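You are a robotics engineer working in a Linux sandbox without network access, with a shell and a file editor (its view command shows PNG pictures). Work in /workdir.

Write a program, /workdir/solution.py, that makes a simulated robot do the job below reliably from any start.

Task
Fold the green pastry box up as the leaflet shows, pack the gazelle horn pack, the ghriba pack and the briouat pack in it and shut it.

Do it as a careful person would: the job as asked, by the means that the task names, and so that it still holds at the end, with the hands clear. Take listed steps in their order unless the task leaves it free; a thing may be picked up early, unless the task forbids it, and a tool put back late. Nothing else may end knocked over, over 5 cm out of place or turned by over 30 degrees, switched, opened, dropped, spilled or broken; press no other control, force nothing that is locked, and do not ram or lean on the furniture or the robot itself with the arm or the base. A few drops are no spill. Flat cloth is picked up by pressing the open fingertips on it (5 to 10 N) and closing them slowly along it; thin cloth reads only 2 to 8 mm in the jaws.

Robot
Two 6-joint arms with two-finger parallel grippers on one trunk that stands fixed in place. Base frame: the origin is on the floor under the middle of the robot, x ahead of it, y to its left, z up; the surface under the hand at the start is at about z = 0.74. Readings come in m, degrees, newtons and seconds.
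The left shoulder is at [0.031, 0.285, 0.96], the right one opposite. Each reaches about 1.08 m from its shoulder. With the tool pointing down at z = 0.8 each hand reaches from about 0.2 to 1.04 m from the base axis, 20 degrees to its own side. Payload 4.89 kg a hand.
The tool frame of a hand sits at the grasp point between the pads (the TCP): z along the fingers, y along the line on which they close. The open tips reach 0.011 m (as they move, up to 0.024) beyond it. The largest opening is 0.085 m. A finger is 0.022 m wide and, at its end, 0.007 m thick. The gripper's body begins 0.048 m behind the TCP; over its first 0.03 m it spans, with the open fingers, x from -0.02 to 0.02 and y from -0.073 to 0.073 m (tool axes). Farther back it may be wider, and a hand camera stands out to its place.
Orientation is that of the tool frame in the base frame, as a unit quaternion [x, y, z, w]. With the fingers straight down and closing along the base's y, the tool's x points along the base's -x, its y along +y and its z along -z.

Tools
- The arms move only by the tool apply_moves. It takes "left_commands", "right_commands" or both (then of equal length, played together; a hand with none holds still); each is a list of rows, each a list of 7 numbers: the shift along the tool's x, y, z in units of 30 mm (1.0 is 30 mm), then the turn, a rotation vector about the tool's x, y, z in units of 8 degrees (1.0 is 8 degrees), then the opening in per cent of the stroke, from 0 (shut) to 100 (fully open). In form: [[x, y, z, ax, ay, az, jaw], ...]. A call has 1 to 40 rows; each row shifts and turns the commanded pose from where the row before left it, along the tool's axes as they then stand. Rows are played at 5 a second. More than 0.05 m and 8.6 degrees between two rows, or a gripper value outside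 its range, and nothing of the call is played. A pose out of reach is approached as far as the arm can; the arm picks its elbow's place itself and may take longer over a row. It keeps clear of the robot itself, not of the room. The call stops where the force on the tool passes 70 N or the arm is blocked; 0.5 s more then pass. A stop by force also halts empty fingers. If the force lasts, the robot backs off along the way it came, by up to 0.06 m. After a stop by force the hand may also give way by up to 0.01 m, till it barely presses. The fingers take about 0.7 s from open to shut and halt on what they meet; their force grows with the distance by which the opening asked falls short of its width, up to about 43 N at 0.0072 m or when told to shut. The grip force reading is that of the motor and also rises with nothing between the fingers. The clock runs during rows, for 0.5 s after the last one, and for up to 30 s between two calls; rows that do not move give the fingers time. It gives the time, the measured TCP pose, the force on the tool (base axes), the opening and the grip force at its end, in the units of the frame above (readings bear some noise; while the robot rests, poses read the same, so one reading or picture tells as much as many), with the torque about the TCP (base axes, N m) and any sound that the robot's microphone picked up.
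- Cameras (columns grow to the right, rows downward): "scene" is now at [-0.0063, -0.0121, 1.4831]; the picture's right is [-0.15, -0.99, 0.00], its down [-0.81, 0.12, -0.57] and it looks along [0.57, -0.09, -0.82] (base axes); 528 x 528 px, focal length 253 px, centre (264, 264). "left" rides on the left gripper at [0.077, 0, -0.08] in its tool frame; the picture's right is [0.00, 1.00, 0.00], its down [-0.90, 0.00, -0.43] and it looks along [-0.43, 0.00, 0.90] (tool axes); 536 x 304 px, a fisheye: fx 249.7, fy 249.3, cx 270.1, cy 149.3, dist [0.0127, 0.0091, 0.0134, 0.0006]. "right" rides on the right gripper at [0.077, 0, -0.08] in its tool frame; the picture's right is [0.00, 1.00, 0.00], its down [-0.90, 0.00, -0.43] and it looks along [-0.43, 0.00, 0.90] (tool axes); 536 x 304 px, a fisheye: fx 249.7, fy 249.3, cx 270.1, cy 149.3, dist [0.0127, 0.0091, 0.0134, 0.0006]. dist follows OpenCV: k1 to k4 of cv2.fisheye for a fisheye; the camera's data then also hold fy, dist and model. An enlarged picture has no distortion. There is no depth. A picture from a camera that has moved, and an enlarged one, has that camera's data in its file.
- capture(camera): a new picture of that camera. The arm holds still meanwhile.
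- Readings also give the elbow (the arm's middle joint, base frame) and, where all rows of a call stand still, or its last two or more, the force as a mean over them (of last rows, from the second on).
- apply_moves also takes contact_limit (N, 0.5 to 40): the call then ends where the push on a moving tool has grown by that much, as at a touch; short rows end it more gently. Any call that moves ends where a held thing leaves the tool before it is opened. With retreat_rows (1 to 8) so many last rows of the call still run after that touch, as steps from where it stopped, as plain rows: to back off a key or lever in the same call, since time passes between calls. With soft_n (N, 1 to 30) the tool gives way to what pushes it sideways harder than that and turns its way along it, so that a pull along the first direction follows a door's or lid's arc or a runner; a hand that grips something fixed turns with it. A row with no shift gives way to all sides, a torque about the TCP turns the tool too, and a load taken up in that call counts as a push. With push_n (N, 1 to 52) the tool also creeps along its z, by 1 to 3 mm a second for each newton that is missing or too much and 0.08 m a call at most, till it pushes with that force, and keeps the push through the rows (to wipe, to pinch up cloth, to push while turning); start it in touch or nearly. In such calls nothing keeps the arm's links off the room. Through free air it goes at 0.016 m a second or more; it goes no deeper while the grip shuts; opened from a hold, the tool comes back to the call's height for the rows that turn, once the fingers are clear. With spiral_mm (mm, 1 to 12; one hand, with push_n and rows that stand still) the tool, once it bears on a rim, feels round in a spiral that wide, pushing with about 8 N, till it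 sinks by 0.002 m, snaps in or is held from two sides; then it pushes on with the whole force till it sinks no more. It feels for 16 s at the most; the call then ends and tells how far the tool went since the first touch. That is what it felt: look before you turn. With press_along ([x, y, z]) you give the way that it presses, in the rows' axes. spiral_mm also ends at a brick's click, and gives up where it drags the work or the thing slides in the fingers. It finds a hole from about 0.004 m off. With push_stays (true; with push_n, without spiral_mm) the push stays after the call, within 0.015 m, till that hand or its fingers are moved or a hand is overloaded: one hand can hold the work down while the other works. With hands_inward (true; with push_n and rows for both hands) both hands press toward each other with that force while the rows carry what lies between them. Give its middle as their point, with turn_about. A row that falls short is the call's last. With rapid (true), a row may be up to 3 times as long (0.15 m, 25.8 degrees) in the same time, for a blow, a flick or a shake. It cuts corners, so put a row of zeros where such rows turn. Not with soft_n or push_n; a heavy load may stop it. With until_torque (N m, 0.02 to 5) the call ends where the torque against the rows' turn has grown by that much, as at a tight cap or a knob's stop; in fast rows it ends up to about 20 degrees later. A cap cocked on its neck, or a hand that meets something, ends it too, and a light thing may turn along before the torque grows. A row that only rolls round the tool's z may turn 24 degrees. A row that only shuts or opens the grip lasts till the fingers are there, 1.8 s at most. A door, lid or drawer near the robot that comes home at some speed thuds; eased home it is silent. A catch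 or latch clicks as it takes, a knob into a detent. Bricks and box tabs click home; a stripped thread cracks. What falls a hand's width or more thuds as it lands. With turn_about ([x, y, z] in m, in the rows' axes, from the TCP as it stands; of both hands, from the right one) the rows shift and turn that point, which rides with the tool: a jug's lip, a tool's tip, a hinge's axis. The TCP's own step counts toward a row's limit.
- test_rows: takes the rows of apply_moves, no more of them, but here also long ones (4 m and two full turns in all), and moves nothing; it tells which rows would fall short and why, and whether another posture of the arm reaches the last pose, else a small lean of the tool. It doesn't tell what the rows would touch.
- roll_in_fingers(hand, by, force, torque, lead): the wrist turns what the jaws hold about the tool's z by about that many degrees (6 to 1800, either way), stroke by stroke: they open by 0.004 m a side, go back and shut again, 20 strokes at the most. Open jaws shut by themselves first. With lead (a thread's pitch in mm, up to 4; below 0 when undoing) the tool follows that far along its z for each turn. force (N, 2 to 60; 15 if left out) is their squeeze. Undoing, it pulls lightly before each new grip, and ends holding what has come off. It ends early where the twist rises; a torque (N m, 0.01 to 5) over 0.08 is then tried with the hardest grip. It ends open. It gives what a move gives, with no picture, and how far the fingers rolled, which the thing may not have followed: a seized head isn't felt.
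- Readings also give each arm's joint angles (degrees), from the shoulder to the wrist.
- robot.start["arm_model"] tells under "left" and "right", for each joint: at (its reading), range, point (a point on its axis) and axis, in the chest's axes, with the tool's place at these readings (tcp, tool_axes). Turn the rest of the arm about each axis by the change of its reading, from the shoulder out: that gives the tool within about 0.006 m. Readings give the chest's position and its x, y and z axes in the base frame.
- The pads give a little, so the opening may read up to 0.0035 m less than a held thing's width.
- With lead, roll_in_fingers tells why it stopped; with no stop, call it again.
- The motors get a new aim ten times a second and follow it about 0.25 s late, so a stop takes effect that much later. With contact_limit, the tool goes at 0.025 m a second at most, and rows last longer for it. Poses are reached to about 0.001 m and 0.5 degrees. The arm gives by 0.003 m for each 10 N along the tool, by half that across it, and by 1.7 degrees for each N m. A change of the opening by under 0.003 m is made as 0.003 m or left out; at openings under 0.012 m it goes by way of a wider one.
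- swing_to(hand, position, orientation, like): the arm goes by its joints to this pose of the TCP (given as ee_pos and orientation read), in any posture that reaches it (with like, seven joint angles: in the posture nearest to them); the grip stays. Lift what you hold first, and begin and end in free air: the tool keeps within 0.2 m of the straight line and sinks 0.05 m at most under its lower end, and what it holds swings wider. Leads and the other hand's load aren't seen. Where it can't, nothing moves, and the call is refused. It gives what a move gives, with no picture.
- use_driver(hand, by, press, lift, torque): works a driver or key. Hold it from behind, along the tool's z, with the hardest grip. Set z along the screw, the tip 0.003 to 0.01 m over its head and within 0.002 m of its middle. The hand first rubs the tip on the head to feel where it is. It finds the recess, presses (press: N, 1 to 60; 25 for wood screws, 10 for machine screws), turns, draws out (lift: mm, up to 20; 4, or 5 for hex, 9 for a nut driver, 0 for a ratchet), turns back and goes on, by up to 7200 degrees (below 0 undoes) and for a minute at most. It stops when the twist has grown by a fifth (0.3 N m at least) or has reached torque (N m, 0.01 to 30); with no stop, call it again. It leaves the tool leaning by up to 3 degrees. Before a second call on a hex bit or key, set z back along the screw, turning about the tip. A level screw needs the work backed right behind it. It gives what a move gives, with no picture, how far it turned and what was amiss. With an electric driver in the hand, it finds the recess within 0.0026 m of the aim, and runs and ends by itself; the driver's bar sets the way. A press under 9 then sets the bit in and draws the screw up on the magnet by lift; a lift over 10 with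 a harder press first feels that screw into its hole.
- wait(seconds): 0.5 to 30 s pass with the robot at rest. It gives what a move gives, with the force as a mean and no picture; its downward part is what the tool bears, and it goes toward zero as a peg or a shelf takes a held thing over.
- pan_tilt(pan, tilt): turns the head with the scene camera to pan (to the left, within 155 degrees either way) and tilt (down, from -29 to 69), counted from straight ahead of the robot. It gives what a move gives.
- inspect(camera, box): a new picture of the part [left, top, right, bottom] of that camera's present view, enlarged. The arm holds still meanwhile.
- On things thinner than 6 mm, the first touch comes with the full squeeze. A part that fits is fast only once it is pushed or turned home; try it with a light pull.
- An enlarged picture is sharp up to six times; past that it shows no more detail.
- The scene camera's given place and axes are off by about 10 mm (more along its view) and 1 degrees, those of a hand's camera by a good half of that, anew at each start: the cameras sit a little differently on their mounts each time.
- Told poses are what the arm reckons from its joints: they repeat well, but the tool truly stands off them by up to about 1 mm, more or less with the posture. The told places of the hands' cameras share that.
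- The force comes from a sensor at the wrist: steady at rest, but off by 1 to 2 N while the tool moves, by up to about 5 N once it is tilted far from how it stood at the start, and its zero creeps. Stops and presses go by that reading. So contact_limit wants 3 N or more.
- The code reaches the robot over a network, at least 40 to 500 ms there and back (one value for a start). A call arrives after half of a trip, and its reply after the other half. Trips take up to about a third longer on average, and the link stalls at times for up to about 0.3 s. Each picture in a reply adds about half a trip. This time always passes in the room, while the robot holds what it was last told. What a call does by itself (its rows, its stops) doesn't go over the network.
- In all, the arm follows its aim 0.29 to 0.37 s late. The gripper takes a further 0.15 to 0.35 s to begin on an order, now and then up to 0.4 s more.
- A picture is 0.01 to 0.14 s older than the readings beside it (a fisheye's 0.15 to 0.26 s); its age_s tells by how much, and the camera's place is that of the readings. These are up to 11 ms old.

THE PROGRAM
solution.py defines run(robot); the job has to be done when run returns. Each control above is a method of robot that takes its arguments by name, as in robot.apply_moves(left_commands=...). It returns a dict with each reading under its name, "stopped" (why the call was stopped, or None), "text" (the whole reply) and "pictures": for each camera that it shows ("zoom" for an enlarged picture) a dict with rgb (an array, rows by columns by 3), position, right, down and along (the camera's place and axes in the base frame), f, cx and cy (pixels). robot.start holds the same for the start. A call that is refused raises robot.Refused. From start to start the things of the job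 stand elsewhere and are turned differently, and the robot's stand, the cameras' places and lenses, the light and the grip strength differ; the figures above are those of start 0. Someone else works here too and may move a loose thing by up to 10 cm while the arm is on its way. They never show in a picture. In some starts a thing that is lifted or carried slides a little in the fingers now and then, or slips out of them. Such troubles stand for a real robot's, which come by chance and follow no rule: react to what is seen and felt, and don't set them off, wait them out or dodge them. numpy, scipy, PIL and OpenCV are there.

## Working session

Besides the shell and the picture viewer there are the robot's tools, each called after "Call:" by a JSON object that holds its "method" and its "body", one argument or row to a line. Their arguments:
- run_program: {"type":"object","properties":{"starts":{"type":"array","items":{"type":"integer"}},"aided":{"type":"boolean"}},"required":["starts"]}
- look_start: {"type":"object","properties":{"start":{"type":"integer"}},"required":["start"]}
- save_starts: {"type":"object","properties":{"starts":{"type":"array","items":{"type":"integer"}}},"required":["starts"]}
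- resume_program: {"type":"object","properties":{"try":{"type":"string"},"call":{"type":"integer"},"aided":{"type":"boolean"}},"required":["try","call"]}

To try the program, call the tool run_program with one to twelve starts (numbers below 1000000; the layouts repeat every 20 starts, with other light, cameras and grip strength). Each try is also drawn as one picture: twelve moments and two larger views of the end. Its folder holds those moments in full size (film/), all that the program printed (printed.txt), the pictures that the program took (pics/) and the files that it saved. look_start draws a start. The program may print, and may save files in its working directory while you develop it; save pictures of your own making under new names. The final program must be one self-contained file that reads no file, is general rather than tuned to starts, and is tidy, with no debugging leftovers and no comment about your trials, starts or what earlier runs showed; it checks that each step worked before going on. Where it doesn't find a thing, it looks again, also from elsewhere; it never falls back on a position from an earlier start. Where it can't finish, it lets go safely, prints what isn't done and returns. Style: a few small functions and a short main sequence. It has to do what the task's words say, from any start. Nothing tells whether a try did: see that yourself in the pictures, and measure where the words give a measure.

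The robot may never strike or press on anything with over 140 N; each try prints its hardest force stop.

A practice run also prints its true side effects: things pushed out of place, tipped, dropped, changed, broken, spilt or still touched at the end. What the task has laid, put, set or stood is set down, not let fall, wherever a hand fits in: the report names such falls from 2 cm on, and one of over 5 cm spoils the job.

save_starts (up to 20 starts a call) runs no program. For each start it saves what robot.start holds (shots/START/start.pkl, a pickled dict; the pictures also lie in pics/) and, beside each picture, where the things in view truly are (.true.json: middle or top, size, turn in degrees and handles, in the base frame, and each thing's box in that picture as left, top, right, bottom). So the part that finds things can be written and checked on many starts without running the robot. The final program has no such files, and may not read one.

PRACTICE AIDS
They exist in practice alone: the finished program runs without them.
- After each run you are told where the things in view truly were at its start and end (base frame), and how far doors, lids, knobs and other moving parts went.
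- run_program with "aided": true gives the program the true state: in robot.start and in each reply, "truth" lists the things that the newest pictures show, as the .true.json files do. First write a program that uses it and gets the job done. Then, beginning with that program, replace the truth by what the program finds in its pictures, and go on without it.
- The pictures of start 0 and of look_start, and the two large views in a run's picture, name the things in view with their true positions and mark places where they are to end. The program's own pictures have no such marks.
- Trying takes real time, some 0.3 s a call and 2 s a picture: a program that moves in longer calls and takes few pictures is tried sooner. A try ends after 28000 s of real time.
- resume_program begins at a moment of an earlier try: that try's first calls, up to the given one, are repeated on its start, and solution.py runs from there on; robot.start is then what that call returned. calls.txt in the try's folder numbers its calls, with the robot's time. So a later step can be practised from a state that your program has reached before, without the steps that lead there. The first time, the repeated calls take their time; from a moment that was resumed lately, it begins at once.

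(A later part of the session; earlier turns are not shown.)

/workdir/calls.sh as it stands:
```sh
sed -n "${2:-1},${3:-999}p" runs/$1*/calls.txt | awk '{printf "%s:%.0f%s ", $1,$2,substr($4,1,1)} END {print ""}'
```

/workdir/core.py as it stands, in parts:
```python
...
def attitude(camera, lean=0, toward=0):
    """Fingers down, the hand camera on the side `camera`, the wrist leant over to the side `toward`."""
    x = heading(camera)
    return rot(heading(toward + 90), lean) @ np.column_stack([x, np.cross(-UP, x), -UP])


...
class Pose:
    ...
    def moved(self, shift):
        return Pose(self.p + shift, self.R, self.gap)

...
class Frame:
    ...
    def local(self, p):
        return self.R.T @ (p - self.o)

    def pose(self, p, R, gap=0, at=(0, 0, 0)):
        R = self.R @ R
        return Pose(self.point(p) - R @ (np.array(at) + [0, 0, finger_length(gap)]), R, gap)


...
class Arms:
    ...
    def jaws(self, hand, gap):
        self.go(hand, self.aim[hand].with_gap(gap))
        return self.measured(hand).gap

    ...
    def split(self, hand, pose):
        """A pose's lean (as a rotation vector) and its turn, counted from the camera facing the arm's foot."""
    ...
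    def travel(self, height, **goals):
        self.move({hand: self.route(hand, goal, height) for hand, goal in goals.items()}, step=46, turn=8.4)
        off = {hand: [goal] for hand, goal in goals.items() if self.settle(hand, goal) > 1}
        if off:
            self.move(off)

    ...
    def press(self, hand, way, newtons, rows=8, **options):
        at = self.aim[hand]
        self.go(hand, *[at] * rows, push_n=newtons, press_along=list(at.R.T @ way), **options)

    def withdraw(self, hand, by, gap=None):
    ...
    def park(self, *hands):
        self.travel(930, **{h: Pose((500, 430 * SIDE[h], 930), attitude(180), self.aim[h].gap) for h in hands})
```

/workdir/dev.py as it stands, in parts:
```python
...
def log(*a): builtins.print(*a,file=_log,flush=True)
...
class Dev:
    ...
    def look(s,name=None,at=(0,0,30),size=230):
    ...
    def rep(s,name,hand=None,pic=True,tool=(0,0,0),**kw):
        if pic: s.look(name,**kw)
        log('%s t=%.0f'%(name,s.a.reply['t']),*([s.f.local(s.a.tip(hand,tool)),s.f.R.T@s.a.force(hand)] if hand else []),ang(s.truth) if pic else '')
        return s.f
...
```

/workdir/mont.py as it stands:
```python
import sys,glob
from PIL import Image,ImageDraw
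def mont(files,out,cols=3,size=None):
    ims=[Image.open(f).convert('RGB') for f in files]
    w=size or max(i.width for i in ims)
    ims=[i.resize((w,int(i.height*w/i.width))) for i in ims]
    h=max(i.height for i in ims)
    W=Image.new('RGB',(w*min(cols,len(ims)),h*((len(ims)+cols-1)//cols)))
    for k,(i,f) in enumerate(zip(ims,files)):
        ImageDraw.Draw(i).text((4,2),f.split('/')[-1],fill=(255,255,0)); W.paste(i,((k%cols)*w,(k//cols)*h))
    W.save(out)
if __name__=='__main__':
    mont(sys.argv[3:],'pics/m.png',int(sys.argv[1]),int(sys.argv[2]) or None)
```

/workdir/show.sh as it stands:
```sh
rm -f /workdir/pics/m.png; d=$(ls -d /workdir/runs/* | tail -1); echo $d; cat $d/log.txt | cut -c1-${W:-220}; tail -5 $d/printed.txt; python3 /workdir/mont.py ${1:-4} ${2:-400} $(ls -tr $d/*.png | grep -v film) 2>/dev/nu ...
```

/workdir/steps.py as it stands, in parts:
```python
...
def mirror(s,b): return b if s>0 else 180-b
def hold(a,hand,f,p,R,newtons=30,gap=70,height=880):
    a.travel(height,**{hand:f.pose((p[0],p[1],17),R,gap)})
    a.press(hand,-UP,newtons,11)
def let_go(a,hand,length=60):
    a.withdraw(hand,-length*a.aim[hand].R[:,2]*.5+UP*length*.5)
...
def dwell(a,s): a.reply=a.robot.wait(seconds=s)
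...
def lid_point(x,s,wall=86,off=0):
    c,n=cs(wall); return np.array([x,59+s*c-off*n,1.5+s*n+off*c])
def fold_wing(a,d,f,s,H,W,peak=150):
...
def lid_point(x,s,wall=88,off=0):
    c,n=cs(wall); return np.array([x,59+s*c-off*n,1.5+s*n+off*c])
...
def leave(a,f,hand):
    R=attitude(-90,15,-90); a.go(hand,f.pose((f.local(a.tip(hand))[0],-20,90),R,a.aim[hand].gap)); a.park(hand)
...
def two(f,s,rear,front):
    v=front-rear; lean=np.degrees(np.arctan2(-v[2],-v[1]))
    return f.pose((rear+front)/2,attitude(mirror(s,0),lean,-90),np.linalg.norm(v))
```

Call:
{"method": "resume_program", "body": {
  "try": "043_start18",
  "call": 227,
  "aided": true
}}

```text
start 18: the program ran to its end; ended at 779 s after 71 calls; force stops 0; side effects: none; picture: runs/044_start18/film.png
truly, at the start (base frame, m): green pastry box middle [0.596, -0.073, 0.741], turned -87.0 degrees; gazelle horn pack middle [0.672, -0.34, 0.749], turned -107.0 degrees; green pastry box inside top [0.599, -0.073, 0.743], turned -87.0 degrees; ghriba pack middle [0.608, 0.231, 0.749], turned -75.0 degrees; briouat pack middle [0.824, -0.28, 0.749], turned 44.0 degrees; green pastry box left inner wall middle [0.585, 0.111, 0.741], turned to 0.0 degrees (shut 90.0, open 0.0); green pastry box left wall top middle [0.587, 0.081, 0.741], turned to 0.0 degrees (shut 90.0, open 0.0); green pastry box left outer wall middle [0.588, 0.052, 0.741], turned to -0.0 degrees (shut 90.0, open 0.0); green pastry box left front ear middle [0.505, 0.043, 0.741], turned to -0.0 degrees (shut 90.0, open 0.0); green pastry box left back ear middle [0.673, 0.052, 0.741], turned to 0.0 degrees (shut 90.0, open 0.0); green pastry box right inner wall middle [0.606, -0.257, 0.741], turned to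 0.0 degrees (shut 90.0, open 0.0); green pastry box right wall top middle [0.604, -0.228, 0.741], turned to 0.0 degrees (shut 90.0, open 0.0); green pastry box right back ear middle [0.686, -0.189, 0.741], turned to 0.0 degrees (shut 90.0, open 0.0); green pastry box right outer wall middle [0.603, -0.198, 0.741], turned to -0.0 degrees (shut 90.0, open 0.0); green pastry box right lid wing middle [0.772, -0.17, 0.741], turned to 0.0 degrees (shut 90.0, open 0.0); green pastry box left lid wing middle [0.76, 0.043, 0.741], turned to 0.0 degrees (shut 90.0, open 0.0)
truly, at the end (base frame, m): green pastry box middle [0.451, 0.127, 0.741], turned -108.0 degrees; gazelle horn pack middle [0.431, 0.071, 0.752], turned -108.0 degrees; green pastry box inside top [0.454, 0.126, 0.743], turned -108.0 degrees; ghriba pack middle [0.466, 0.176, 0.752], turned -110.0 degrees; briouat pack middle [0.59, -0.002, 0.749], turned 92.0 degrees; green pastry box left lid wing middle [0.513, 0.202, 0.853], turned to 79.1 degrees (shut 90.0, open 0.0); green pastry box left wall top middle [0.48, 0.218, 0.795], turned to 88.3 degrees (shut 90.0, open 0.0); green pastry box left front ear middle [0.449, 0.228, 0.767], turned to 89.5 degrees (shut 90.0, open 0.0); green pastry box left outer wall middle [0.481, 0.221, 0.768], turned to 89.5 degrees (shut 90.0, open 0.0); green pastry box left inner wall middle [0.479, 0.214, 0.769], turned to 91.0 degrees (shut 90.0, open 0.0); green pastry box left back ear middle [0.511, 0.208, 0.766], turned to 89.5 degrees (shut 90.0, open 0.0); green pastry box tuck flap middle [0.486, 0.116, 0.927], turned to 37.0 degrees (shut 90.0, open 0.0); green pastry box lid middle [0.503, 0.11, 0.852], turned to 1.4 degrees (shut 90.0, open 0.0); green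 pastry box front wall middle [0.394, 0.146, 0.768], turned to 89.4 degrees (shut 90.0, open 0.0); green pastry box back wall middle [0.506, 0.109, 0.768], turned to 91.4 degrees (shut 90.0, open 0.0); green pastry box right lid wing middle [0.457, 0.034, 0.853], turned to 91.1 degrees (shut 90.0, open 0.0)
truly, parts that move: green pastry box left inner wall turns from 90 (shut) to 0 (open) degrees: 0 at the start, 0 to 108.5 on the way, 91 at the end; green pastry box left wall top turns from 90 (shut) to 0 (open) degrees: 0 at the start, -0.7 to 99 on the way, 88.3 at the end; green pastry box left outer wall turns from 90 (shut) to 0 (open) degrees: -0 at the start, -0 to 89.9 on the way, 89.5 at the end; green pastry box left front ear turns from 90 (shut) to 0 (open) degrees: -0 at the start, -0 to 89.6 on the way, 89.5 at the end; green pastry box left back ear turns from 90 (shut) to 0 (open) degrees: 0 at the start, 0 to 89.6 on the way, 89.5 at the end; green pastry box right inner wall turns from 90 (shut) to 0 (open) degrees: 0 at the start, 0 to 110.3 on the way, 91.1 at the end; green pastry box right wall top turns from 90 (shut) to 0 (open) degrees: 0 at the start, -0.4 to 97.2 on the way, 88.1 at the end; green pastry box right back ear turns from 90 (shut) to 0 (open) degrees: 0 at the start, 0 to 89.9 on the way, 89.5 at the end
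```

```bash
cd /workdir; ./show.sh 5 280
```

```text
/workdir/runs/044_start18
h t=648 [-10.1 -19.1   7.2] [-0.2 -3.3 23.4] !box(584,-4,741,-90,t0) BW=90 FW=89 LBE=90 LFE=90 LIW=91 LOW=90 LWT=88 RFE=90 RIW=91 RWT=88
flap t=672 [ 40.5  51.5 171. ] [ 1.6 -2.7 -0.6] !box(585,-4,741,-90,t0) BW=90 FW=89 L=2 LBE=90 LFE=90 LIW=91 LOW=90 LWT=88 RIW=91 RLW=91 TF=68
free t=689 !box(589,-1,741,-92,t0) LFE=90 LIW=91 LLW=79 LOW=90 LWT=88 RBE=90 RFE=90 RIW=91 RLW=91 ROW=90 RWT=88
gap 45.1
weight [-11.   2.  -5.] [-8. -4. -4.]
in t=707 [42.7  4.4 15.6] [ 0.5 -1.7  3.2] !box(589,-1,741,-92,t0) BW=90 FW=89 LIW=91 LWT=88 RBE=90 RFE=90 RIW=91 RLW=91 ROW=90 RWT=88
gap 44.8
weight [-13.   0.  -9.] [-10.   0.   4.]
in t=735 [-43.4   4.9  15.2] [-0.2 -1.3  4. ] !box(589,-1,741,-92,t0) BW=90 FW=89 LBE=90 LFE=90 LIW=91 LLW=79 LOW=90 LWT=88 RIW=91 RWT=88
spread t=750 !box(589,-1,741,-92,t0) LFE=90 LIW=91 LLW=79 LOW=90 LWT=88 RBE=90 RFE=90 RIW=91 RLW=91 ROW=90 RWT=88
gap 44.8
weight [ -7.  -2. -10.] [-6. -9. -2.]
in t=769 [ 76.8 175.5  19.3] [-0.  -0.3 -0.9] !box(451,127,741,-108,t0) BW=91 LBE=90 LLW=79 RBE=90 RFE=90 RIW=91 RLW=91 ROW=90 RWT=88 TF=37
packed t=778 !box(451,127,741,-108,t0) BW=91 FW=89 LBE=90 LFE=90 LIW=91 LLW=79 LOW=90 LWT=88 RLW=91 TF=37
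gazelle horn pack [59.4 -2.  12. ] -108.0 0
ghriba pack [-51.2  -0.6  12. ] -110.0 0
briouat pack [ 80.7 171.6   9. ] 92.0 0
```

View /workdir/pics/m.png

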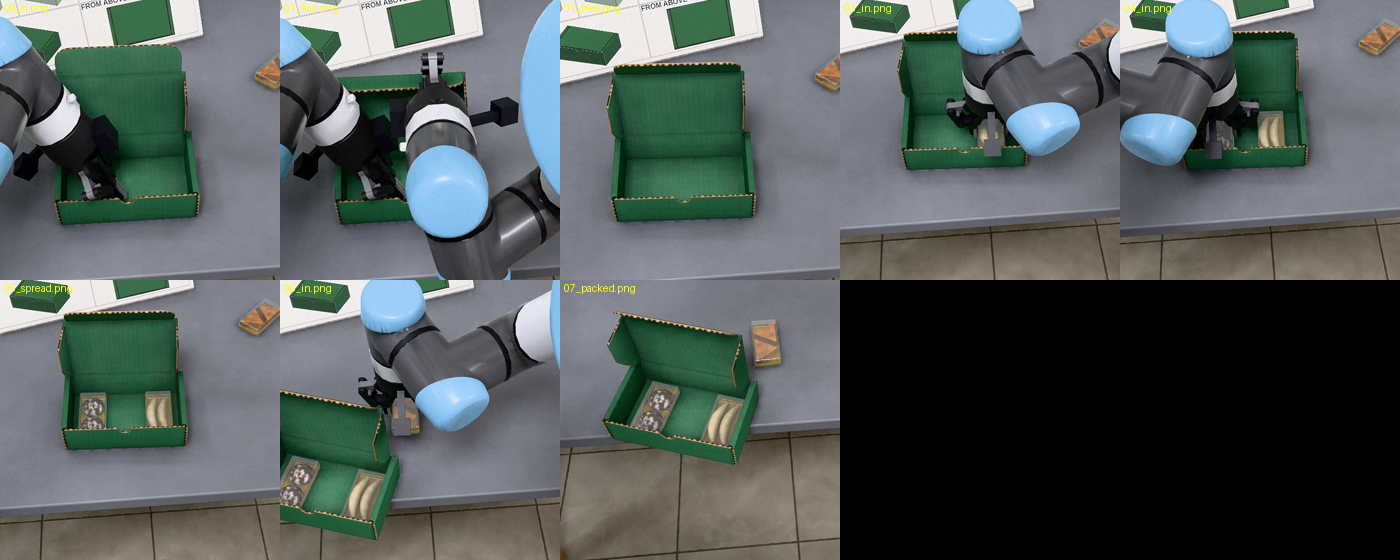

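```bash
cd /workdir; tail -45 runs/044_start18/calls.txt | cut -c1-160; ls runs/044_start18 runs/044_start18/film
```

```text
254 697.5 s apply_moves
255 700.6 s apply_moves
256 701.7 s apply_moves
257 704.3 s wait
258 706.9 s apply_moves
259 707.1 s inspect
260 709.8 s apply_moves
261 711.1 s apply_moves
262 712.5 s apply_moves
263 715.8 s apply_moves
264 716.9 s apply_moves
265 717.1 s inspect
266 719.5 s apply_moves
267 720.5 s apply_moves
268 722.2 s wait
269 724.6 s apply_moves
270 728.3 s apply_moves
271 729.4 s apply_moves
272 732.1 s wait
273 734.6 s apply_moves
274 734.8 s inspect
275 737.0 s apply_moves
276 738.3 s apply_moves
277 740.1 s apply_moves
278 742.8 s apply_moves
279 744.3 s apply_moves
280 745.8 s apply_moves
281 749.2 s apply_moves
282 750.3 s apply_moves
283 750.5 s inspect
284 754.3 s apply_moves
285 755.4 s apply_moves
286 757.1 s wait
287 759.4 s apply_moves
288 763.0 s apply_moves
289 764.0 s apply_moves
290 766.7 s wait
291 769.2 s apply_moves
292 769.4 s inspect
293 771.2 s apply_moves
294 772.5 s apply_moves
295 773.8 s apply_moves
296 777.3 s apply_moves
297 778.4 s apply_moves
298 778.6 s inspect
runs/044_start18:
00_h.png
01_flap.png
02_free.png
03_in.png
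04_in.png
05_spread.png
06_in.png
07_packed.png
calls.txt
film
film.png
log.txt
pics
printed.txt
solution.py

runs/044_start18/film:
00_355s.png
01_376s.png
02_421s.png
03_446s.png
04_469s.png
05_533s.png
06_575s.png
07_639s.png
08_674s.png
09_690s.png
10_767s.png
11_779s.png
```

```bash
cd /workdir
cat >> steps.py <<'E'
def pack(a,d,f,t,x,drop=0):
    c=np.array(t['centre'])*1000; hand='left' if c[1]>0 else 'right'
    cam=180+(t['yaw']+90-180+90)%180-90
    a.travel(860,**{hand:Frame(c[0],c[1],0).pose((0,0,9),attitude(cam,15,cam),75)}); log('gap',a.jaws(hand,38))
    R=attitude(-90,15,-90)
    a.travel(850,**{hand:f.pose((-250*SIDE[hand],-75,85),R,38)})
    a.go(hand,f.pose((x,-75,85),R,38))
    a.go(hand,f.pose((x,4,85),R,38),f.pose((x,4,12.5+drop),R,38),step=20); d.rep('in',hand); a.jaws(hand,50)
    a.go(hand,f.pose((x,4,40),R,50),step=15)
    return hand
def yz(t): return np.array([0,-np.sin(np.radians(t)),np.cos(np.radians(t))])
def corner(fold): return np.array([0,59,54.5])+114.6*yz(fold)
def on_lid(fold,back=24): return corner(fold)-back*yz(fold)+1.5*yz(fold-90)
def on_flap(fold,flap,r): return corner(fold)+r*yz(fold+flap)+1.5*yz(fold+flap-90)
def shut(a,d,f,W):
    s=-SIDE[W]; K=dict(at=(0,0,70),size=170)
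    def by(tip,side,lean,gap): return f.pose(tip-side*gap/2*yz(90+lean),attitude(mirror(s,0),lean,-90),gap)
    D=lambda t: by(on_flap(np.interp(t,[37,65],[0,4]),t,np.interp(t,[60,105],[34,28])),1,-28,60)
    a.travel(1020,**{W:D(37).moved(30*UP)})
    a.go(W,*[D(t) for t in np.linspace(37,70,5)],step=10); d.rep('D70',W,**K)
    a.go(W,*[D(t) for t in np.linspace(70,105,5)],step=10); d.rep('D105',W,**K)
    V=lambda t: two(f,s,on_lid(t),on_flap(t,106,28))
    a.go(W,D(105),*[by(on_flap(4,105,28),1,-30,g) for g in (52,44,38)],V(4),step=10); d.rep('V',W,**K)
    for t0,t1 in ((4,25),(25,45),(45,60),(60,71)):
        a.go(W,*[V(t) for t in np.linspace(t0,t1,6)[1:]],step=10); d.rep('V%d'%t1,W,**K)
    g=V(71).gap
    a.go(W,*[by(on_lid(71),-1,32,x) for x in (g+5,g+12,g+20,g+30)]); d.rep('open',W,**K)
    a.go(W,*[by(on_lid(t),-1,l,g+30) for t,l in zip(np.linspace(71,88,6),np.linspace(32,8,6))],step=5); d.rep('down',W,**K)
    a.press(W,-UP,8,10); dwell(a,20); d.rep('press',W,**K); log(a.clicks)
    a.withdraw(W,60*UP); a.park(W); d.rep('free',**K); dwell(a,20); d.rep('later',**K)
E
cat > solution.py <<'E'
import sys; sys.path.insert(0,'/workdir')
from steps import *
@guarded
def run(robot):
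    a=Arms(robot); d=Dev(a); f=d.look()
    T={t['name'].split()[0]:t for t in robot.capture(camera='scene')['truth'] if 'pack' in t['name']}
    h=pack(a,d,f,T['briouat'],0,6); leave(a,f,h); f=d.rep('packed')
    for t in d.truth:
        if 'pack' in t['name']: log(t['name'],f.local(np.array(t['centre'])*1000),t['yaw'],t.get('tilt'))
    shut(a,d,f,'right')
E
```

```text
(no output)
```

Call:
{"method": "resume_program", "body": {
  "try": "044_start18",
  "call": 282,
  "aided": true
}}

```text
start 18: the program ran to its end; ended at 801 s after 32 calls; force stops 0; side effects: feast box lid is still touched; feast box flap is still touched; picture: runs/045_start18/film.png
truly, at the start (base frame, m): green pastry box middle [0.596, -0.073, 0.741], turned -87.0 degrees; gazelle horn pack middle [0.672, -0.34, 0.749], turned -107.0 degrees; green pastry box inside top [0.599, -0.073, 0.743], turned -87.0 degrees; ghriba pack middle [0.608, 0.231, 0.749], turned -75.0 degrees; briouat pack middle [0.824, -0.28, 0.749], turned 44.0 degrees; green pastry box left inner wall middle [0.585, 0.111, 0.741], turned to 0.0 degrees (shut 90.0, open 0.0); green pastry box left wall top middle [0.587, 0.081, 0.741], turned to 0.0 degrees (shut 90.0, open 0.0); green pastry box left outer wall middle [0.588, 0.052, 0.741], turned to -0.0 degrees (shut 90.0, open 0.0); green pastry box left front ear middle [0.505, 0.043, 0.741], turned to -0.0 degrees (shut 90.0, open 0.0); green pastry box left back ear middle [0.673, 0.052, 0.741], turned to 0.0 degrees (shut 90.0, open 0.0); green pastry box right inner wall middle [0.606, -0.257, 0.741], turned to 0.0 degrees (shut 90.0, open 0.0); green pastry box right wall top middle [0.604, -0.228, 0.741], turned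 to 0.0 degrees (shut 90.0, open 0.0); green pastry box right back ear middle [0.686, -0.189, 0.741], turned to 0.0 degrees (shut 90.0, open 0.0); green pastry box right outer wall middle [0.603, -0.198, 0.741], turned to -0.0 degrees (shut 90.0, open 0.0); green pastry box right lid wing middle [0.772, -0.17, 0.741], turned to 0.0 degrees (shut 90.0, open 0.0); green pastry box left lid wing middle [0.76, 0.043, 0.741], turned to 0.0 degrees (shut 90.0, open 0.0)
truly, at the end (base frame, m): green pastry box middle [0.543, 0.002, 0.742], turned -93.0 degrees; gazelle horn pack middle [0.547, -0.057, 0.753], turned -92.0 degrees; green pastry box inside top [0.547, 0.001, 0.743], turned -93.0 degrees; ghriba pack middle [0.554, 0.057, 0.753], turned -94.0 degrees; briouat pack middle [0.548, 0.001, 0.753], turned 86.0 degrees; green pastry box tuck flap middle [0.535, 0.002, 0.868], turned to 137.4 degrees (shut 90.0, open 0.0); green pastry box lid middle [0.569, 0.0, 0.843], turned to 31.1 degrees (shut 90.0, open 0.0); green pastry box right lid wing middle [0.548, -0.085, 0.834], turned to 91.0 degrees (shut 90.0, open 0.0); green pastry box left lid wing middle [0.558, 0.093, 0.834], turned to 73.7 degrees (shut 90.0, open 0.0); green pastry box back wall middle [0.601, -0.001, 0.768], turned to 91.5 degrees (shut 90.0, open 0.0); green pastry box front wall middle [0.484, 0.005, 0.768], turned to 89.4 degrees (shut 90.0, open 0.0); green pastry box left wall top middle [0.548, 0.097, 0.794], turned to 95.4 degrees (shut 90.0, open 0.0); green pastry box right wall top middle [0.538, -0.093, 0.795], turned to 88.2 degrees (shut 90.0, open 0.0); green pastry box right inner wall middle [0.538, -0.09, 0.769], turned to 91.0 degrees (shut 90.0, open 0.0); green pastry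 box left inner wall middle [0.548, 0.093, 0.768], turned to 84.9 degrees (shut 90.0, open 0.0); green pastry box left outer wall middle [0.548, 0.1, 0.768], turned to 89.5 degrees (shut 90.0, open 0.0)
truly, parts that move: green pastry box left inner wall turns from 90 (shut) to 0 (open) degrees: 0 at the start, 0 to 91.1 on the way, 84.9 at the end; green pastry box left wall top turns from 90 (shut) to 0 (open) degrees: 0 at the start, 0 to 95.9 on the way, 95.4 at the end; green pastry box left outer wall turns from 90 (shut) to 0 (open) degrees: -0 at the start, -0 to 89.5 on the way, 89.5 at the end; green pastry box left front ear turns from 90 (shut) to 0 (open) degrees: -0 at the start, -0 to -0 on the way, -0 at the end; green pastry box left back ear turns from 90 (shut) to 0 (open) degrees: 0 at the start, 0 to 89.5 on the way, 89.5 at the end; green pastry box right inner wall turns from 90 (shut) to 0 (open) degrees: 0 at the start, 0 to 91.4 on the way, 91 at the end; green pastry box right wall top turns from 90 (shut) to 0 (open) degrees: 0 at the start, 0 to 88.2 on the way, 88.2 at the end; green pastry box right back ear turns from 90 (shut) to 0 (open) degrees: 0 at the start, 0 to 89.5 on the way, 89.5 at the end
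```

```bash
cd /workdir; ./show.sh 5 280
```

```text
/workdir/runs/045_start18
gap 45.1
in t=768 [-0.6  2.2 20.2] [ 0.5 -0.6 -0.5] !box(589,-1,741,-92,t0) BW=90 FW=89 LBE=90 LIW=91 LOW=90 LWT=88 RBE=90 RIW=91 ROW=90 RWT=88
packed t=777 !box(589,-1,741,-92,t0) LBE=90 LIW=91 LLW=79 LOW=90 LWT=88 RBE=90 RIW=91 RLW=91 ROW=90 RWT=88 TF=37
gazelle horn pack [57.   2.4 12. ] -92.0 0
ghriba pack [-57.2   3.6  12. ] -93.0 0
briouat pack [-1.  1. 12.] 87.0 0
D70 t=785 [ -0.5  47.1 166.6] [-0.9 -0.3  4.2] !box(589,-1,741,-92,t0) BW=91 L=8 LBE=90 LIW=91 LLW=79 LWT=88 RBE=90 RIW=91 RLW=91 RWT=88 TF=50
D105 t=788 [ -0.7  49.9 149.9] [-0.9 -2.   8.2] !box(589,-1,741,-92,t0) BW=91 L=6 LBE=90 LIW=91 LLW=79 LWT=88 RBE=90 RIW=91 RLW=91 RWT=88 TF=93
V t=790 [ -0.6  38.8 154.6] [ 0.4 -0.1  5.3] !box(589,-1,741,-92,t0) BW=91 L=6 LBE=90 LIW=91 LLW=79 LWT=88 RBE=90 RIW=91 RLW=91 RWT=88 TF=98
V25 t=792 [ -0.5   5.4 141.3] [ 0.  -0.8  5. ] !box(589,-1,741,-92,t0) BW=91 FW=89 L=26 LIW=91 LLW=79 LOW=90 LWT=88 RIW=91 RLW=91 RWT=88 TF=100
V45 t=796 [ -2.1  -8.7 124.4] [ 0.4  5.5 16.1] !box(581,-1,742,-92,t0) BW=92 FW=89 L=32 LIW=85 LLW=78 LOW=89 LWT=96 RIW=91 RLW=91 RWT=88 TF=114
V60 t=799 [ -1.1   0.5 107.8] [ 0.7 10.  25.7] !box(561,1,742,-93,t0) BW=92 FW=89 L=32 LIW=84 LLW=76 LOW=89 LWT=96 RIW=91 RLW=91 RWT=88 TF=129
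[('left_ee_pos', [0.5, 0.4297, 0.9299]), ('left_ft_force', [0.0, 0.1, -0.4]), ('left_grip_force', 0.1), ('right_ee_pos', [0.5433, 0.002, 0.8557]), ('right_ft_force', [1.0, -1.6, 2.8]), ('right_grip_force', 11.9)] File "/
File "solution.py", line 10, in run
File "/workdir/steps.py", line 313, in shut
core.Trouble: stopped in row 3 (right hand): the held thing left the tool; the commanded pose is now the measured one
```

View /workdir/pics/m.png

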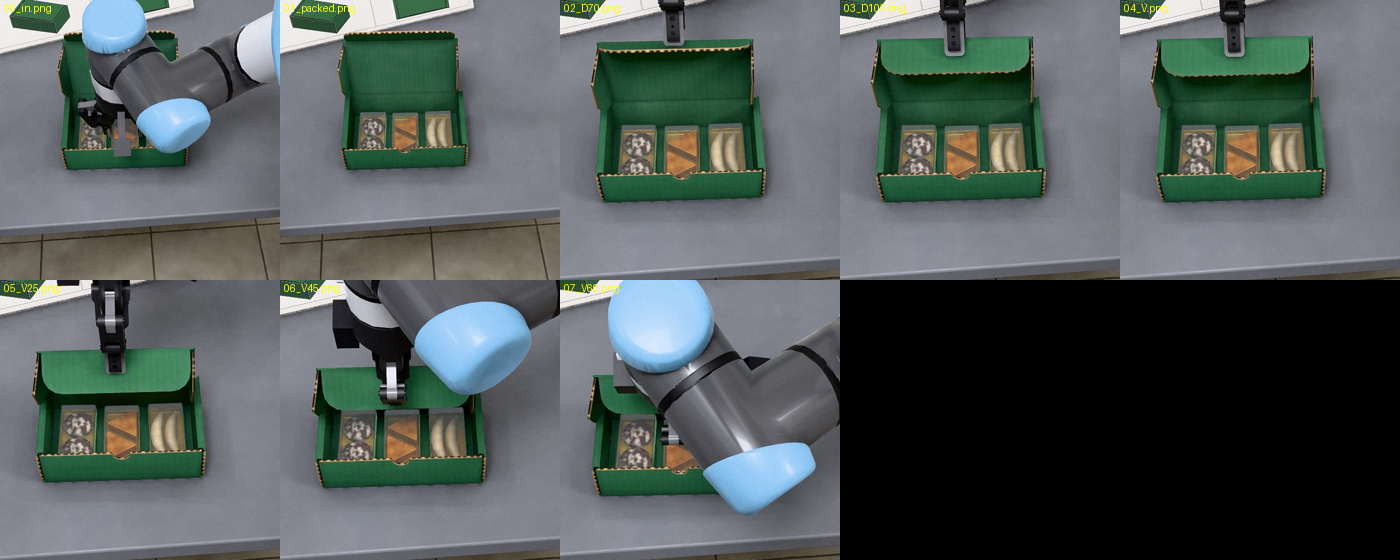

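```bash
cd /workdir
cat >> steps.py <<'E'
def fold_flap(a,d,f,H,W,peak):
    K=dict(at=(0,30,100),size=200); s=-SIDE[W]
    hold(a,H,f,(-15*s,-24),attitude(mirror(s,200),24,mirror(s,225)),22,0,height=900); f=d.rep('h',H,**K)
    h=lid_point(40*s,167.6)
    def P(t,r=7,gap=0):
        R=attitude(mirror(s,0),t,-90); return f.pose(h-r*R[:,2],R,gap)
    a.travel(1000,**{W:P(0,60,45)}); a.go(W,P(0,7,45)); a.jaws(W,0)
    a.go(W,*[P(t) for t in np.linspace(0,peak,10)[1:]]); dwell(a,12); d.rep('flap',W,**K)
    a.go(W,*[P(t) for t in np.linspace(peak,40,5)[1:]]); a.jaws(W,30); a.go(W,P(40,70,30)); a.travel(1000,**{W:Pose((500,430*SIDE[W],1000),attitude(180),45)}); let_go(a,H); a.park(H,W); return d.rep('free',**K)
def spread(a,f,hand):
    R=attitude(-90,15,-90)
    a.go(hand,f.pose((0,4,40),R,0),f.pose((0,4,11),R,0),step=15); a.go(hand,*[f.pose((0,4,11),R,g) for g in (15,25,31,37)]); a.jaws(hand,25)
E
cat > solution.py <<'E'
import sys; sys.path.insert(0,'/workdir')
from steps import *
@guarded
def run(robot):
    a=Arms(robot); d=Dev(a); f=d.look()
    f=fold_wing(a,d,f,1,'left','right',150)
    f=fold_wing(a,d,f,-1,'right','left',150)
    f=fold_flap(a,d,f,'left','right',76)
    T={t['name'].split()[0]:t for t in robot.capture(camera='scene')['truth'] if 'pack' in t['name']}
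    h=pack(a,d,f,T['gazelle'],43); leave(a,f,h); f=d.look()
    h=pack(a,d,f,T['ghriba'],-43); spread(a,f,h); leave(a,f,h); f=d.look()
    h=pack(a,d,f,T['briouat'],0,6); leave(a,f,h); f=d.rep('packed')
    for t in d.truth:
        if 'pack' in t['name']: log(t['name'],f.local(np.array(t['centre'])*1000),t['yaw'],t.get('tilt'))
    shut(a,d,f,'right')
E
```

```text
(no output)
```

Call:
{"method": "resume_program", "body": {
  "try": "043_start18",
  "call": 227,
  "aided": true
}}

```text
start 18: the program ran to its end; ended at 949 s after 133 calls; force stops 0; side effects: none; picture: runs/046_start18/film.png
truly, at the start (base frame, m): green pastry box middle [0.596, -0.073, 0.741], turned -87.0 degrees; gazelle horn pack middle [0.672, -0.34, 0.749], turned -107.0 degrees; green pastry box inside top [0.599, -0.073, 0.743], turned -87.0 degrees; ghriba pack middle [0.608, 0.231, 0.749], turned -75.0 degrees; briouat pack middle [0.824, -0.28, 0.749], turned 44.0 degrees; green pastry box left inner wall middle [0.585, 0.111, 0.741], turned to 0.0 degrees (shut 90.0, open 0.0); green pastry box left wall top middle [0.587, 0.081, 0.741], turned to 0.0 degrees (shut 90.0, open 0.0); green pastry box left outer wall middle [0.588, 0.052, 0.741], turned to -0.0 degrees (shut 90.0, open 0.0); green pastry box left front ear middle [0.505, 0.043, 0.741], turned to -0.0 degrees (shut 90.0, open 0.0); green pastry box left back ear middle [0.673, 0.052, 0.741], turned to 0.0 degrees (shut 90.0, open 0.0); green pastry box right inner wall middle [0.606, -0.257, 0.741], turned to 0.0 degrees (shut 90.0, open 0.0); green pastry box right wall top middle [0.604, -0.228, 0.741], turned to 0.0 degrees (shut 90.0, open 0.0); green pastry box right back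 ear middle [0.686, -0.189, 0.741], turned to 0.0 degrees (shut 90.0, open 0.0); green pastry box right outer wall middle [0.603, -0.198, 0.741], turned to -0.0 degrees (shut 90.0, open 0.0); green pastry box right lid wing middle [0.772, -0.17, 0.741], turned to 0.0 degrees (shut 90.0, open 0.0); green pastry box left lid wing middle [0.76, 0.043, 0.741], turned to 0.0 degrees (shut 90.0, open 0.0)
truly, at the end (base frame, m): green pastry box middle [0.597, -0.002, 0.741], turned -91.0 degrees; gazelle horn pack middle [0.593, -0.06, 0.752], turned -91.0 degrees; green pastry box inside top [0.601, -0.002, 0.743], turned -91.0 degrees; ghriba pack middle [0.596, 0.057, 0.752], turned -93.0 degrees; briouat pack middle [0.598, -0.001, 0.752], turned 88.0 degrees; green pastry box right wall top middle [0.595, -0.097, 0.795], turned to 87.9 degrees (shut 90.0, open 0.0); green pastry box right lid wing middle [0.593, -0.089, 0.812], turned to 91.0 degrees (shut 90.0, open 0.0); green pastry box left wall top middle [0.599, 0.093, 0.795], turned to 88.1 degrees (shut 90.0, open 0.0); green pastry box left lid wing middle [0.597, 0.086, 0.812], turned to 87.6 degrees (shut 90.0, open 0.0); green pastry box right outer wall middle [0.595, -0.1, 0.768], turned to 89.5 degrees (shut 90.0, open 0.0); green pastry box left outer wall middle [0.599, 0.097, 0.768], turned to 89.5 degrees (shut 90.0, open 0.0); green pastry box right inner wall middle [0.595, -0.093, 0.769], turned to 91.4 degrees (shut 90.0, open 0.0); green pastry box left inner wall middle [0.599, 0.089, 0.769], turned to 91.1 degrees (shut 90.0, open 0.0); green pastry box right back ear middle [0.627, -0.098, 0.766], turned to 89.5 degrees (shut 90.0, open 0.0); green pastry box tuck flap middle [0.537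, -0.001, 0.856], turned to 44.4 degrees (shut 90.0, open 0.0)
truly, parts that move: green pastry box left inner wall turns from 90 (shut) to 0 (open) degrees: 0 at the start, 0 to 91.1 on the way, 91.1 at the end; green pastry box left wall top turns from 90 (shut) to 0 (open) degrees: 0 at the start, 0 to 88.2 on the way, 88.1 at the end; green pastry box left outer wall turns from 90 (shut) to 0 (open) degrees: -0 at the start, -0 to 89.5 on the way, 89.5 at the end; green pastry box left front ear turns from 90 (shut) to 0 (open) degrees: -0 at the start, -0 to -0 on the way, -0 at the end; green pastry box left back ear turns from 90 (shut) to 0 (open) degrees: 0 at the start, 0 to 89.5 on the way, 89.5 at the end; green pastry box right inner wall turns from 90 (shut) to 0 (open) degrees: 0 at the start, 0 to 91.5 on the way, 91.4 at the end; green pastry box right wall top turns from 90 (shut) to 0 (open) degrees: 0 at the start, 0 to 87.9 on the way, 87.9 at the end; green pastry box right back ear turns from 90 (shut) to 0 (open) degrees: 0 at the start, 0 to 89.5 on the way, 89.5 at the end
```

```bash
cd /workdir; ./show.sh 7 220
```

```text
/workdir/runs/046_start18
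grip t=647 [ -9.9  60.5 150.8] [-0.2 -0.7  0.3] !box(583,-4,742,-91,t0) BW=90 LBE=90 LIW=91 LLW=81 LOW=90 LWT=88 RBE=90 RLW=91 RWT=88
wing t=672 [ 66.9  32.9 123.7] [ 0.5 -0.8  0.8] !box(584,-4,742,-90,t0) BW=90 FW=90 LLW=81 LWT=88 RBE=90 RIW=91 RLW=147 ROW=90 RWT=88
free t=688 !box(583,-4,741,-91,t0) LBE=90 LIW=91 LLW=81 LOW=90 LWT=88 RBE=90 RIW=91 RLW=91 ROW=90 RWT=88
grip t=696 [  9.8  58.8 150.4] [-1.   0.1  0.6] !box(583,-4,742,-90,t0) BW=90 LBE=90 LLW=81 LWT=88 RBE=90 RIW=91 RLW=91 ROW=90 RWT=88
wing t=722 [-67.6  33.5 123.4] [-2.2 -3.  -0.8] !box(583,-4,742,-91,t0) BW=90 FW=90 LBE=90 LIW=91 LLW=146 LOW=90 LWT=88 RLW=91 RWT=88
free t=737 !box(583,-4,741,-91,t0) LBE=90 LIW=91 LLW=87 LOW=90 LWT=88 RBE=90 RIW=91 RLW=91 ROW=90 RWT=88
h t=745 [-14.8 -24.5  22.1] [-1.3 -0.8 22.1] !box(583,-4,742,-91,t0) BW=90 FW=91 LBE=90 LIW=91 LLW=87 LOW=90 LWT=88 RIW=92 ROW=90 RWT=88
flap t=771 [ 40.   51.7 170.6] [ 1.6 -2.3 -2.7] !box(583,-4,742,-91,t0) BW=89 FW=91 L=2 LBE=90 LIW=91 LLW=87 LOW=90 LWT=88 RIW=92 RLW=91 TF=74
free t=788 !box(582,-4,741,-91,t0) LBE=90 LIW=91 LLW=87 LOW=90 LWT=88 RBE=90 RIW=92 RLW=91 ROW=90 RWT=88 TF=40
gap 45.1
in t=803 [42.7  3.8 14.7] [-0.1 -1.   2.7] !box(582,-4,741,-91,t0) BW=90 FW=90 LIW=91 LOW=90 LWT=88 RBE=90 RIW=91 RLW=91 ROW=90 RWT=88
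gap 45.1
in t=827 [-43.2   3.7  15.2] [ 0.  -1.9  3.2] !box(582,-4,741,-91,t0) BW=90 FW=90 LBE=90 LIW=91 LLW=87 LOW=90 LWT=88 RIW=91 ROW=90 RWT=88
gap 44.8
in t=859 [-0.4  4.5 20.5] [0.1 0.1 3.3] !box(582,-2,741,-91,t0) BW=90 FW=90 LBE=90 LIW=91 LOW=90 LWT=88 RBE=90 RIW=91 ROW=90 RWT=88
packed t=868 !box(582,-2,741,-91,t0) LBE=90 LIW=91 LLW=87 LOW=90 LWT=88 RBE=90 RIW=91 RLW=91 ROW=90 RWT=88 TF=40
gazelle horn pack [57.   0.9 12. ] -91.0 0
ghriba pack [-58.    0.1  12. ] -92.0 0
briouat pack [-1.1  4.  12. ] 89.0 0
D70 t=876 [ -0.2  46.3 166.7] [-0.8  0.1  3.9] !box(582,-2,741,-91,t0) BW=91 L=6 LBE=90 LIW=91 LLW=87 LWT=88 RBE=90 RIW=91 RLW=91 RWT=88 TF=58
D105 t=879 [ -0.4  50.2 149.5] [-0.6 -1.5  5.7] !box(582,-2,741,-91,t0) BW=90 L=4 LBE=90 LIW=91 LLW=87 LWT=88 RBE=90 RIW=91 RLW=91 RWT=88 TF=96
V t=881 [ -0.4  39.2 154.6] [-2.1  0.1  4. ] !box(582,-2,741,-91,t0) BW=90 L=4 LBE=90 LIW=91 LLW=87 LWT=88 RBE=90 RIW=91 RLW=91 RWT=88 TF=99
V25 t=884 [ -0.1   4.8 140.7] [-2.6 -0.7  4. ] !box(582,-2,741,-91,t0) BW=92 FW=90 L=23 LIW=91 LLW=87 LOW=90 LWT=88 RIW=91 RLW=91 RWT=88 TF=101
V45 t=886 [ -0.  -22.1 117.2] [-0.1 -2.   4.5] !box(583,-2,741,-91,t0) BW=91 FW=90 L=42 LIW=91 LLW=87 LWT=88 RIW=91 RLW=91 ROW=90 RWT=88 TF=100
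V60 t=889 [  0.2 -46.6  93.7] [ 0.8 -1.5  0.6] !box(595,-2,741,-91,t0) FW=90 L=62 LIW=91 LLW=88 LOW=90 LWT=88 RIW=91 RLW=91 ROW=90 RWT=88 TF=77
V71 t=892 [  0.8 -54.4  75.8] [ 0.2 -1.8  0.5] !box(597,-2,741,-91,t0) FW=90 L=71 LIW=91 LLW=88 LOW=90 LWT=88 RIW=91 RLW=91 ROW=90 RWT=88 TF=75
open t=894 [  0.9 -67.5  69.2] [ 0.7 -0.1  0.7] !box(597,-2,741,-91,t0) FW=90 L=71 LIW=91 LLW=88 LOW=90 LWT=88 RIW=91 RLW=91 ROW=90 RWT=88 TF=56
down t=896 [  0.6 -77.4  56.1] [-1.5 -0.4  2.7] !box(597,-2,741,-91,t0) FW=90 L=85 LIW=91 LLW=89 LOW=90 LWT=88 RIW=91 RLW=91 ROW=90 RWT=88 TF=54
press t=921 [  0.4 -77.4  53.6] [-0.4 -1.1  6.2] !box(597,-2,741,-91,t0) FW=92 L=87 LIW=91 LLW=89 LOW=90 LWT=88 RIW=91 RLW=91 ROW=90 RWT=88 TF=44
0
free t=928 !box(597,-2,741,-91,t0) LBE=90 LIW=91 LLW=88 LOW=90 LWT=88 RBE=90 RIW=91 RLW=91 ROW=90 RWT=88 TF=44
later t=949 !box(597,-2,741,-91,t0) LBE=90 LIW=91 LLW=88 LOW=90 LWT=88 RBE=90 RIW=91 RLW=91 ROW=90 RWT=88 TF=44
```

View /workdir/pics/m.png

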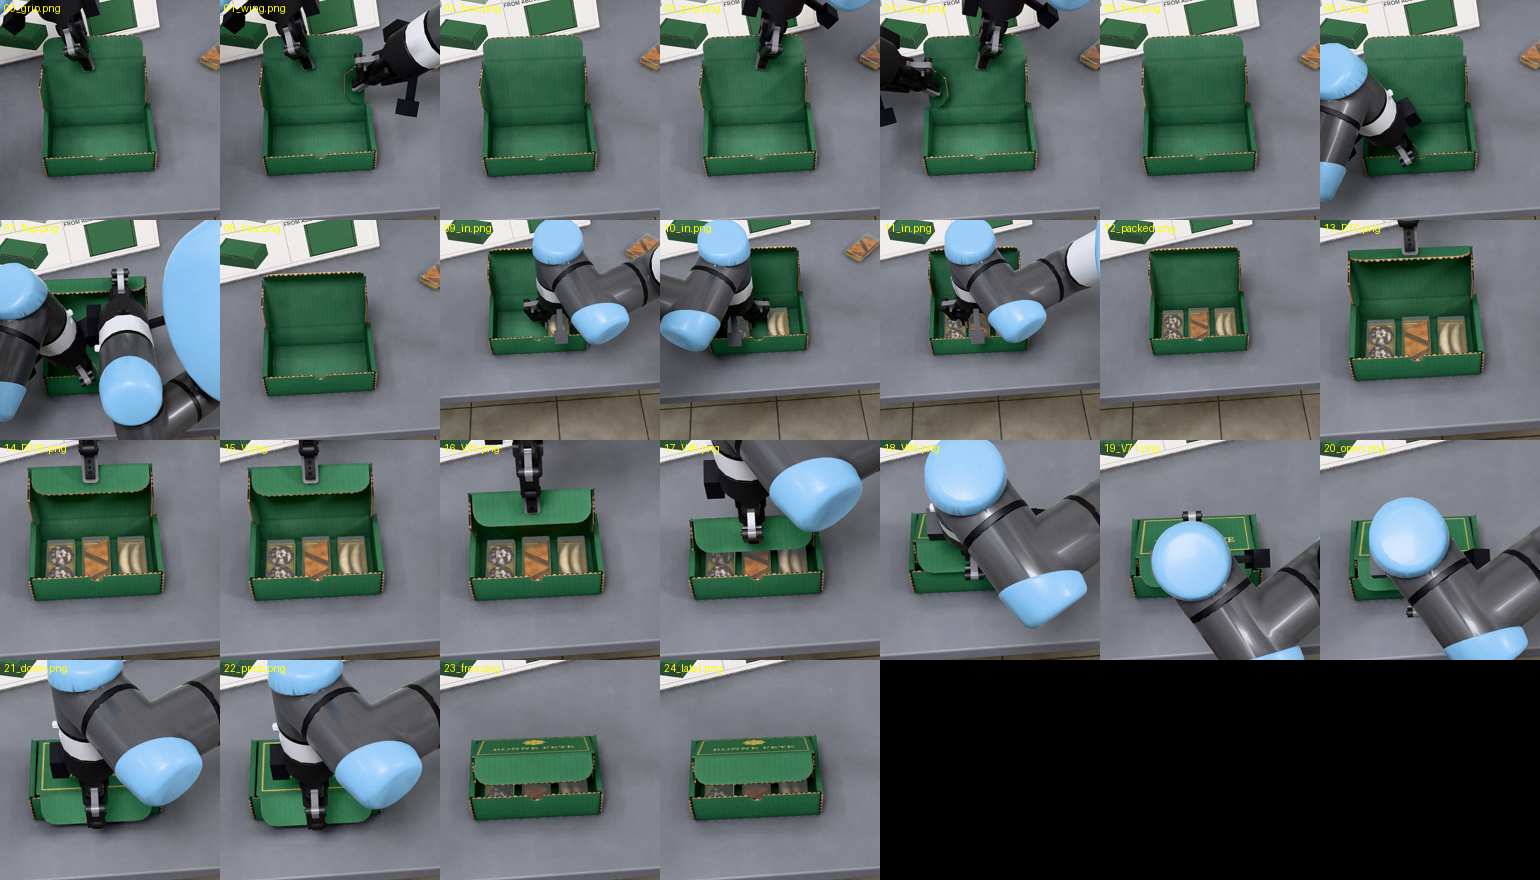

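```bash
cd /workdir; ./calls.sh 046 318 345
cat >> steps.py <<'E'
def shut(a,d,f,H,W):
    s=-SIDE[W]; K=dict(at=(0,0,70),size=170)
    def by(tip,side,lean,gap): return f.pose(tip-side*gap/2*yz(90+lean),attitude(mirror(s,0),lean,-90),gap)
    D=lambda t: by(on_flap(np.interp(t,[37,65],[0,4]),t,np.interp(t,[60,105],[34,28])),1,-28,60)
    a.travel(1020,**{W:D(37).moved(30*UP)})
    V=lambda t: two(f,s,on_lid(t),on_flap(t,np.interp(t,[35,60],[104,112]),28))
    a.go(W,*[D(t) for t in np.linspace(37,105,9)],*[by(on_flap(4,105,28),1,-30,g) for g in (52,44,38)],*[V(t) for t in np.linspace(4,40,8)],step=10); d.rep('V40',W,**K)
    R=attitude(mirror(s,180),25,90)
    a.travel(800,**{H:f.pose((-230*s,110,30),R,0)}); a.go(H,f.pose((0,110,30),R,0)); a.go(H,f.pose((0,69,30),R,0),step=10); d.rep('stop',H,**K)
    for t0,t1 in ((40,60),(60,71)):
        a.go(W,*[V(t) for t in np.linspace(t0,t1,6)[1:]],step=10); d.rep('V%d'%t1,W,**K)
    g=V(71).gap
    a.go(W,*[by(on_lid(71),-1,32,x) for x in (g+5,g+12,g+20,g+30)]); d.rep('open',W,**K)
    a.go(W,*[by(on_lid(t),-1,l,g+30) for t,l in zip(np.linspace(71,88,6),np.linspace(32,8,6))],step=5); d.rep('down',W,**K)
    a.press(W,-UP,8,10); dwell(a,20); d.rep('press',W,**K); log(a.clicks)
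    a.withdraw(W,60*UP); a.go(H,f.pose((0,110,60),R,0)); a.park(H,W); d.rep('free',**K); dwell(a,20); d.rep('later',**K)
E
cat > solution.py <<'E'
import sys; sys.path.insert(0,'/workdir')
from steps import *
@guarded
def run(robot):
    a=Arms(robot); d=Dev(a); f=d.look()
    shut(a,d,f,'left','right')
E
```

```text
318:847a 319:848a 320:850a 321:853a 322:854a 323:857a 324:859a 325:859i 326:861a 327:862a 328:864a 329:867a 330:868a 331:868i 332:873a 333:874a 334:876a 335:877i 336:879a 337:879i 338:881a 339:882i 340:884a 341:884i 342:886a 343:886i 344:889a 345:890i 
```

Call:
{"method": "resume_program", "body": {
  "try": "046_start18",
  "call": 330,
  "aided": true
}}

```text
start 18: the program ran to its end; ended at 955 s after 29 calls; force stops 0; side effects: none; picture: runs/047_start18/film.png
truly, at the start (base frame, m): green pastry box middle [0.596, -0.073, 0.741], turned -87.0 degrees; gazelle horn pack middle [0.672, -0.34, 0.749], turned -107.0 degrees; green pastry box inside top [0.599, -0.073, 0.743], turned -87.0 degrees; ghriba pack middle [0.608, 0.231, 0.749], turned -75.0 degrees; briouat pack middle [0.824, -0.28, 0.749], turned 44.0 degrees; green pastry box left inner wall middle [0.585, 0.111, 0.741], turned to 0.0 degrees (shut 90.0, open 0.0); green pastry box left wall top middle [0.587, 0.081, 0.741], turned to 0.0 degrees (shut 90.0, open 0.0); green pastry box left outer wall middle [0.588, 0.052, 0.741], turned to -0.0 degrees (shut 90.0, open 0.0); green pastry box left front ear middle [0.505, 0.043, 0.741], turned to -0.0 degrees (shut 90.0, open 0.0); green pastry box left back ear middle [0.673, 0.052, 0.741], turned to 0.0 degrees (shut 90.0, open 0.0); green pastry box right inner wall middle [0.606, -0.257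, 0.741], turned to 0.0 degrees (shut 90.0, open 0.0); green pastry box right wall top middle [0.604, -0.228, 0.741], turned to 0.0 degrees (shut 90.0, open 0.0); green pastry box right back ear middle [0.686, -0.189, 0.741], turned to 0.0 degrees (shut 90.0, open 0.0); green pastry box right outer wall middle [0.603, -0.198, 0.741], turned to -0.0 degrees (shut 90.0, open 0.0); green pastry box right lid wing middle [0.772, -0.17, 0.741], turned to 0.0 degrees (shut 90.0, open 0.0); green pastry box left lid wing middle [0.76, 0.043, 0.741], turned to 0.0 degrees (shut 90.0, open 0.0)
truly, at the end (base frame, m): green pastry box middle [0.584, -0.002, 0.741], turned -91.0 degrees; gazelle horn pack middle [0.583, -0.059, 0.752], turned -89.0 degrees; green pastry box inside top [0.588, -0.002, 0.743], turned -91.0 degrees; ghriba pack middle [0.585, 0.056, 0.752], turned -91.0 degrees; green pastry box right wall top middle [0.582, -0.097, 0.795], turned to 87.9 degrees (shut 90.0, open 0.0); green pastry box left wall top middle [0.585, 0.093, 0.795], turned to 88.1 degrees (shut 90.0, open 0.0); green pastry box right outer wall middle [0.582, -0.101, 0.768], turned to 89.5 degrees (shut 90.0, open 0.0); green pastry box left outer wall middle [0.585, 0.097, 0.768], turned to 89.5 degrees (shut 90.0, open 0.0); green pastry box right inner wall middle [0.582, -0.093, 0.769], turned to 91.4 degrees (shut 90.0, open 0.0); green pastry box right lid wing middle [0.582, -0.089, 0.773], turned to 91.0 degrees (shut 90.0, open 0.0); green pastry box left inner wall middle [0.585, 0.089, 0.769], turned to 91.1 degrees (shut 90.0, open 0.0); green pastry box right back ear middle [0.615, -0.098, 0.766], turned to 89.5 degrees (shut 90.0, open 0.0); green pastry box left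 lid wing middle [0.585, 0.085, 0.773], turned to 88.8 degrees (shut 90.0, open 0.0)
truly, parts that move: green pastry box left inner wall turns from 90 (shut) to 0 (open) degrees: 0 at the start, 0 to 91.1 on the way, 91.1 at the end; green pastry box left wall top turns from 90 (shut) to 0 (open) degrees: 0 at the start, 0 to 88.2 on the way, 88.1 at the end; green pastry box left outer wall turns from 90 (shut) to 0 (open) degrees: -0 at the start, -0 to 89.8 on the way, 89.5 at the end; green pastry box left front ear turns from 90 (shut) to 0 (open) degrees: -0 at the start, -0 to -0 on the way, -0 at the end; green pastry box left back ear turns from 90 (shut) to 0 (open) degrees: 0 at the start, 0 to 89.6 on the way, 89.5 at the end; green pastry box right inner wall turns from 90 (shut) to 0 (open) degrees: 0 at the start, 0 to 91.5 on the way, 91.4 at the end; green pastry box right wall top turns from 90 (shut) to 0 (open) degrees: 0 at the start, 0 to 87.9 on the way, 87.9 at the end; green pastry box right back ear turns from 90 (shut) to 0 (open) degrees: 0 at the start, 0 to 89.5 on the way, 89.5 at the end
```

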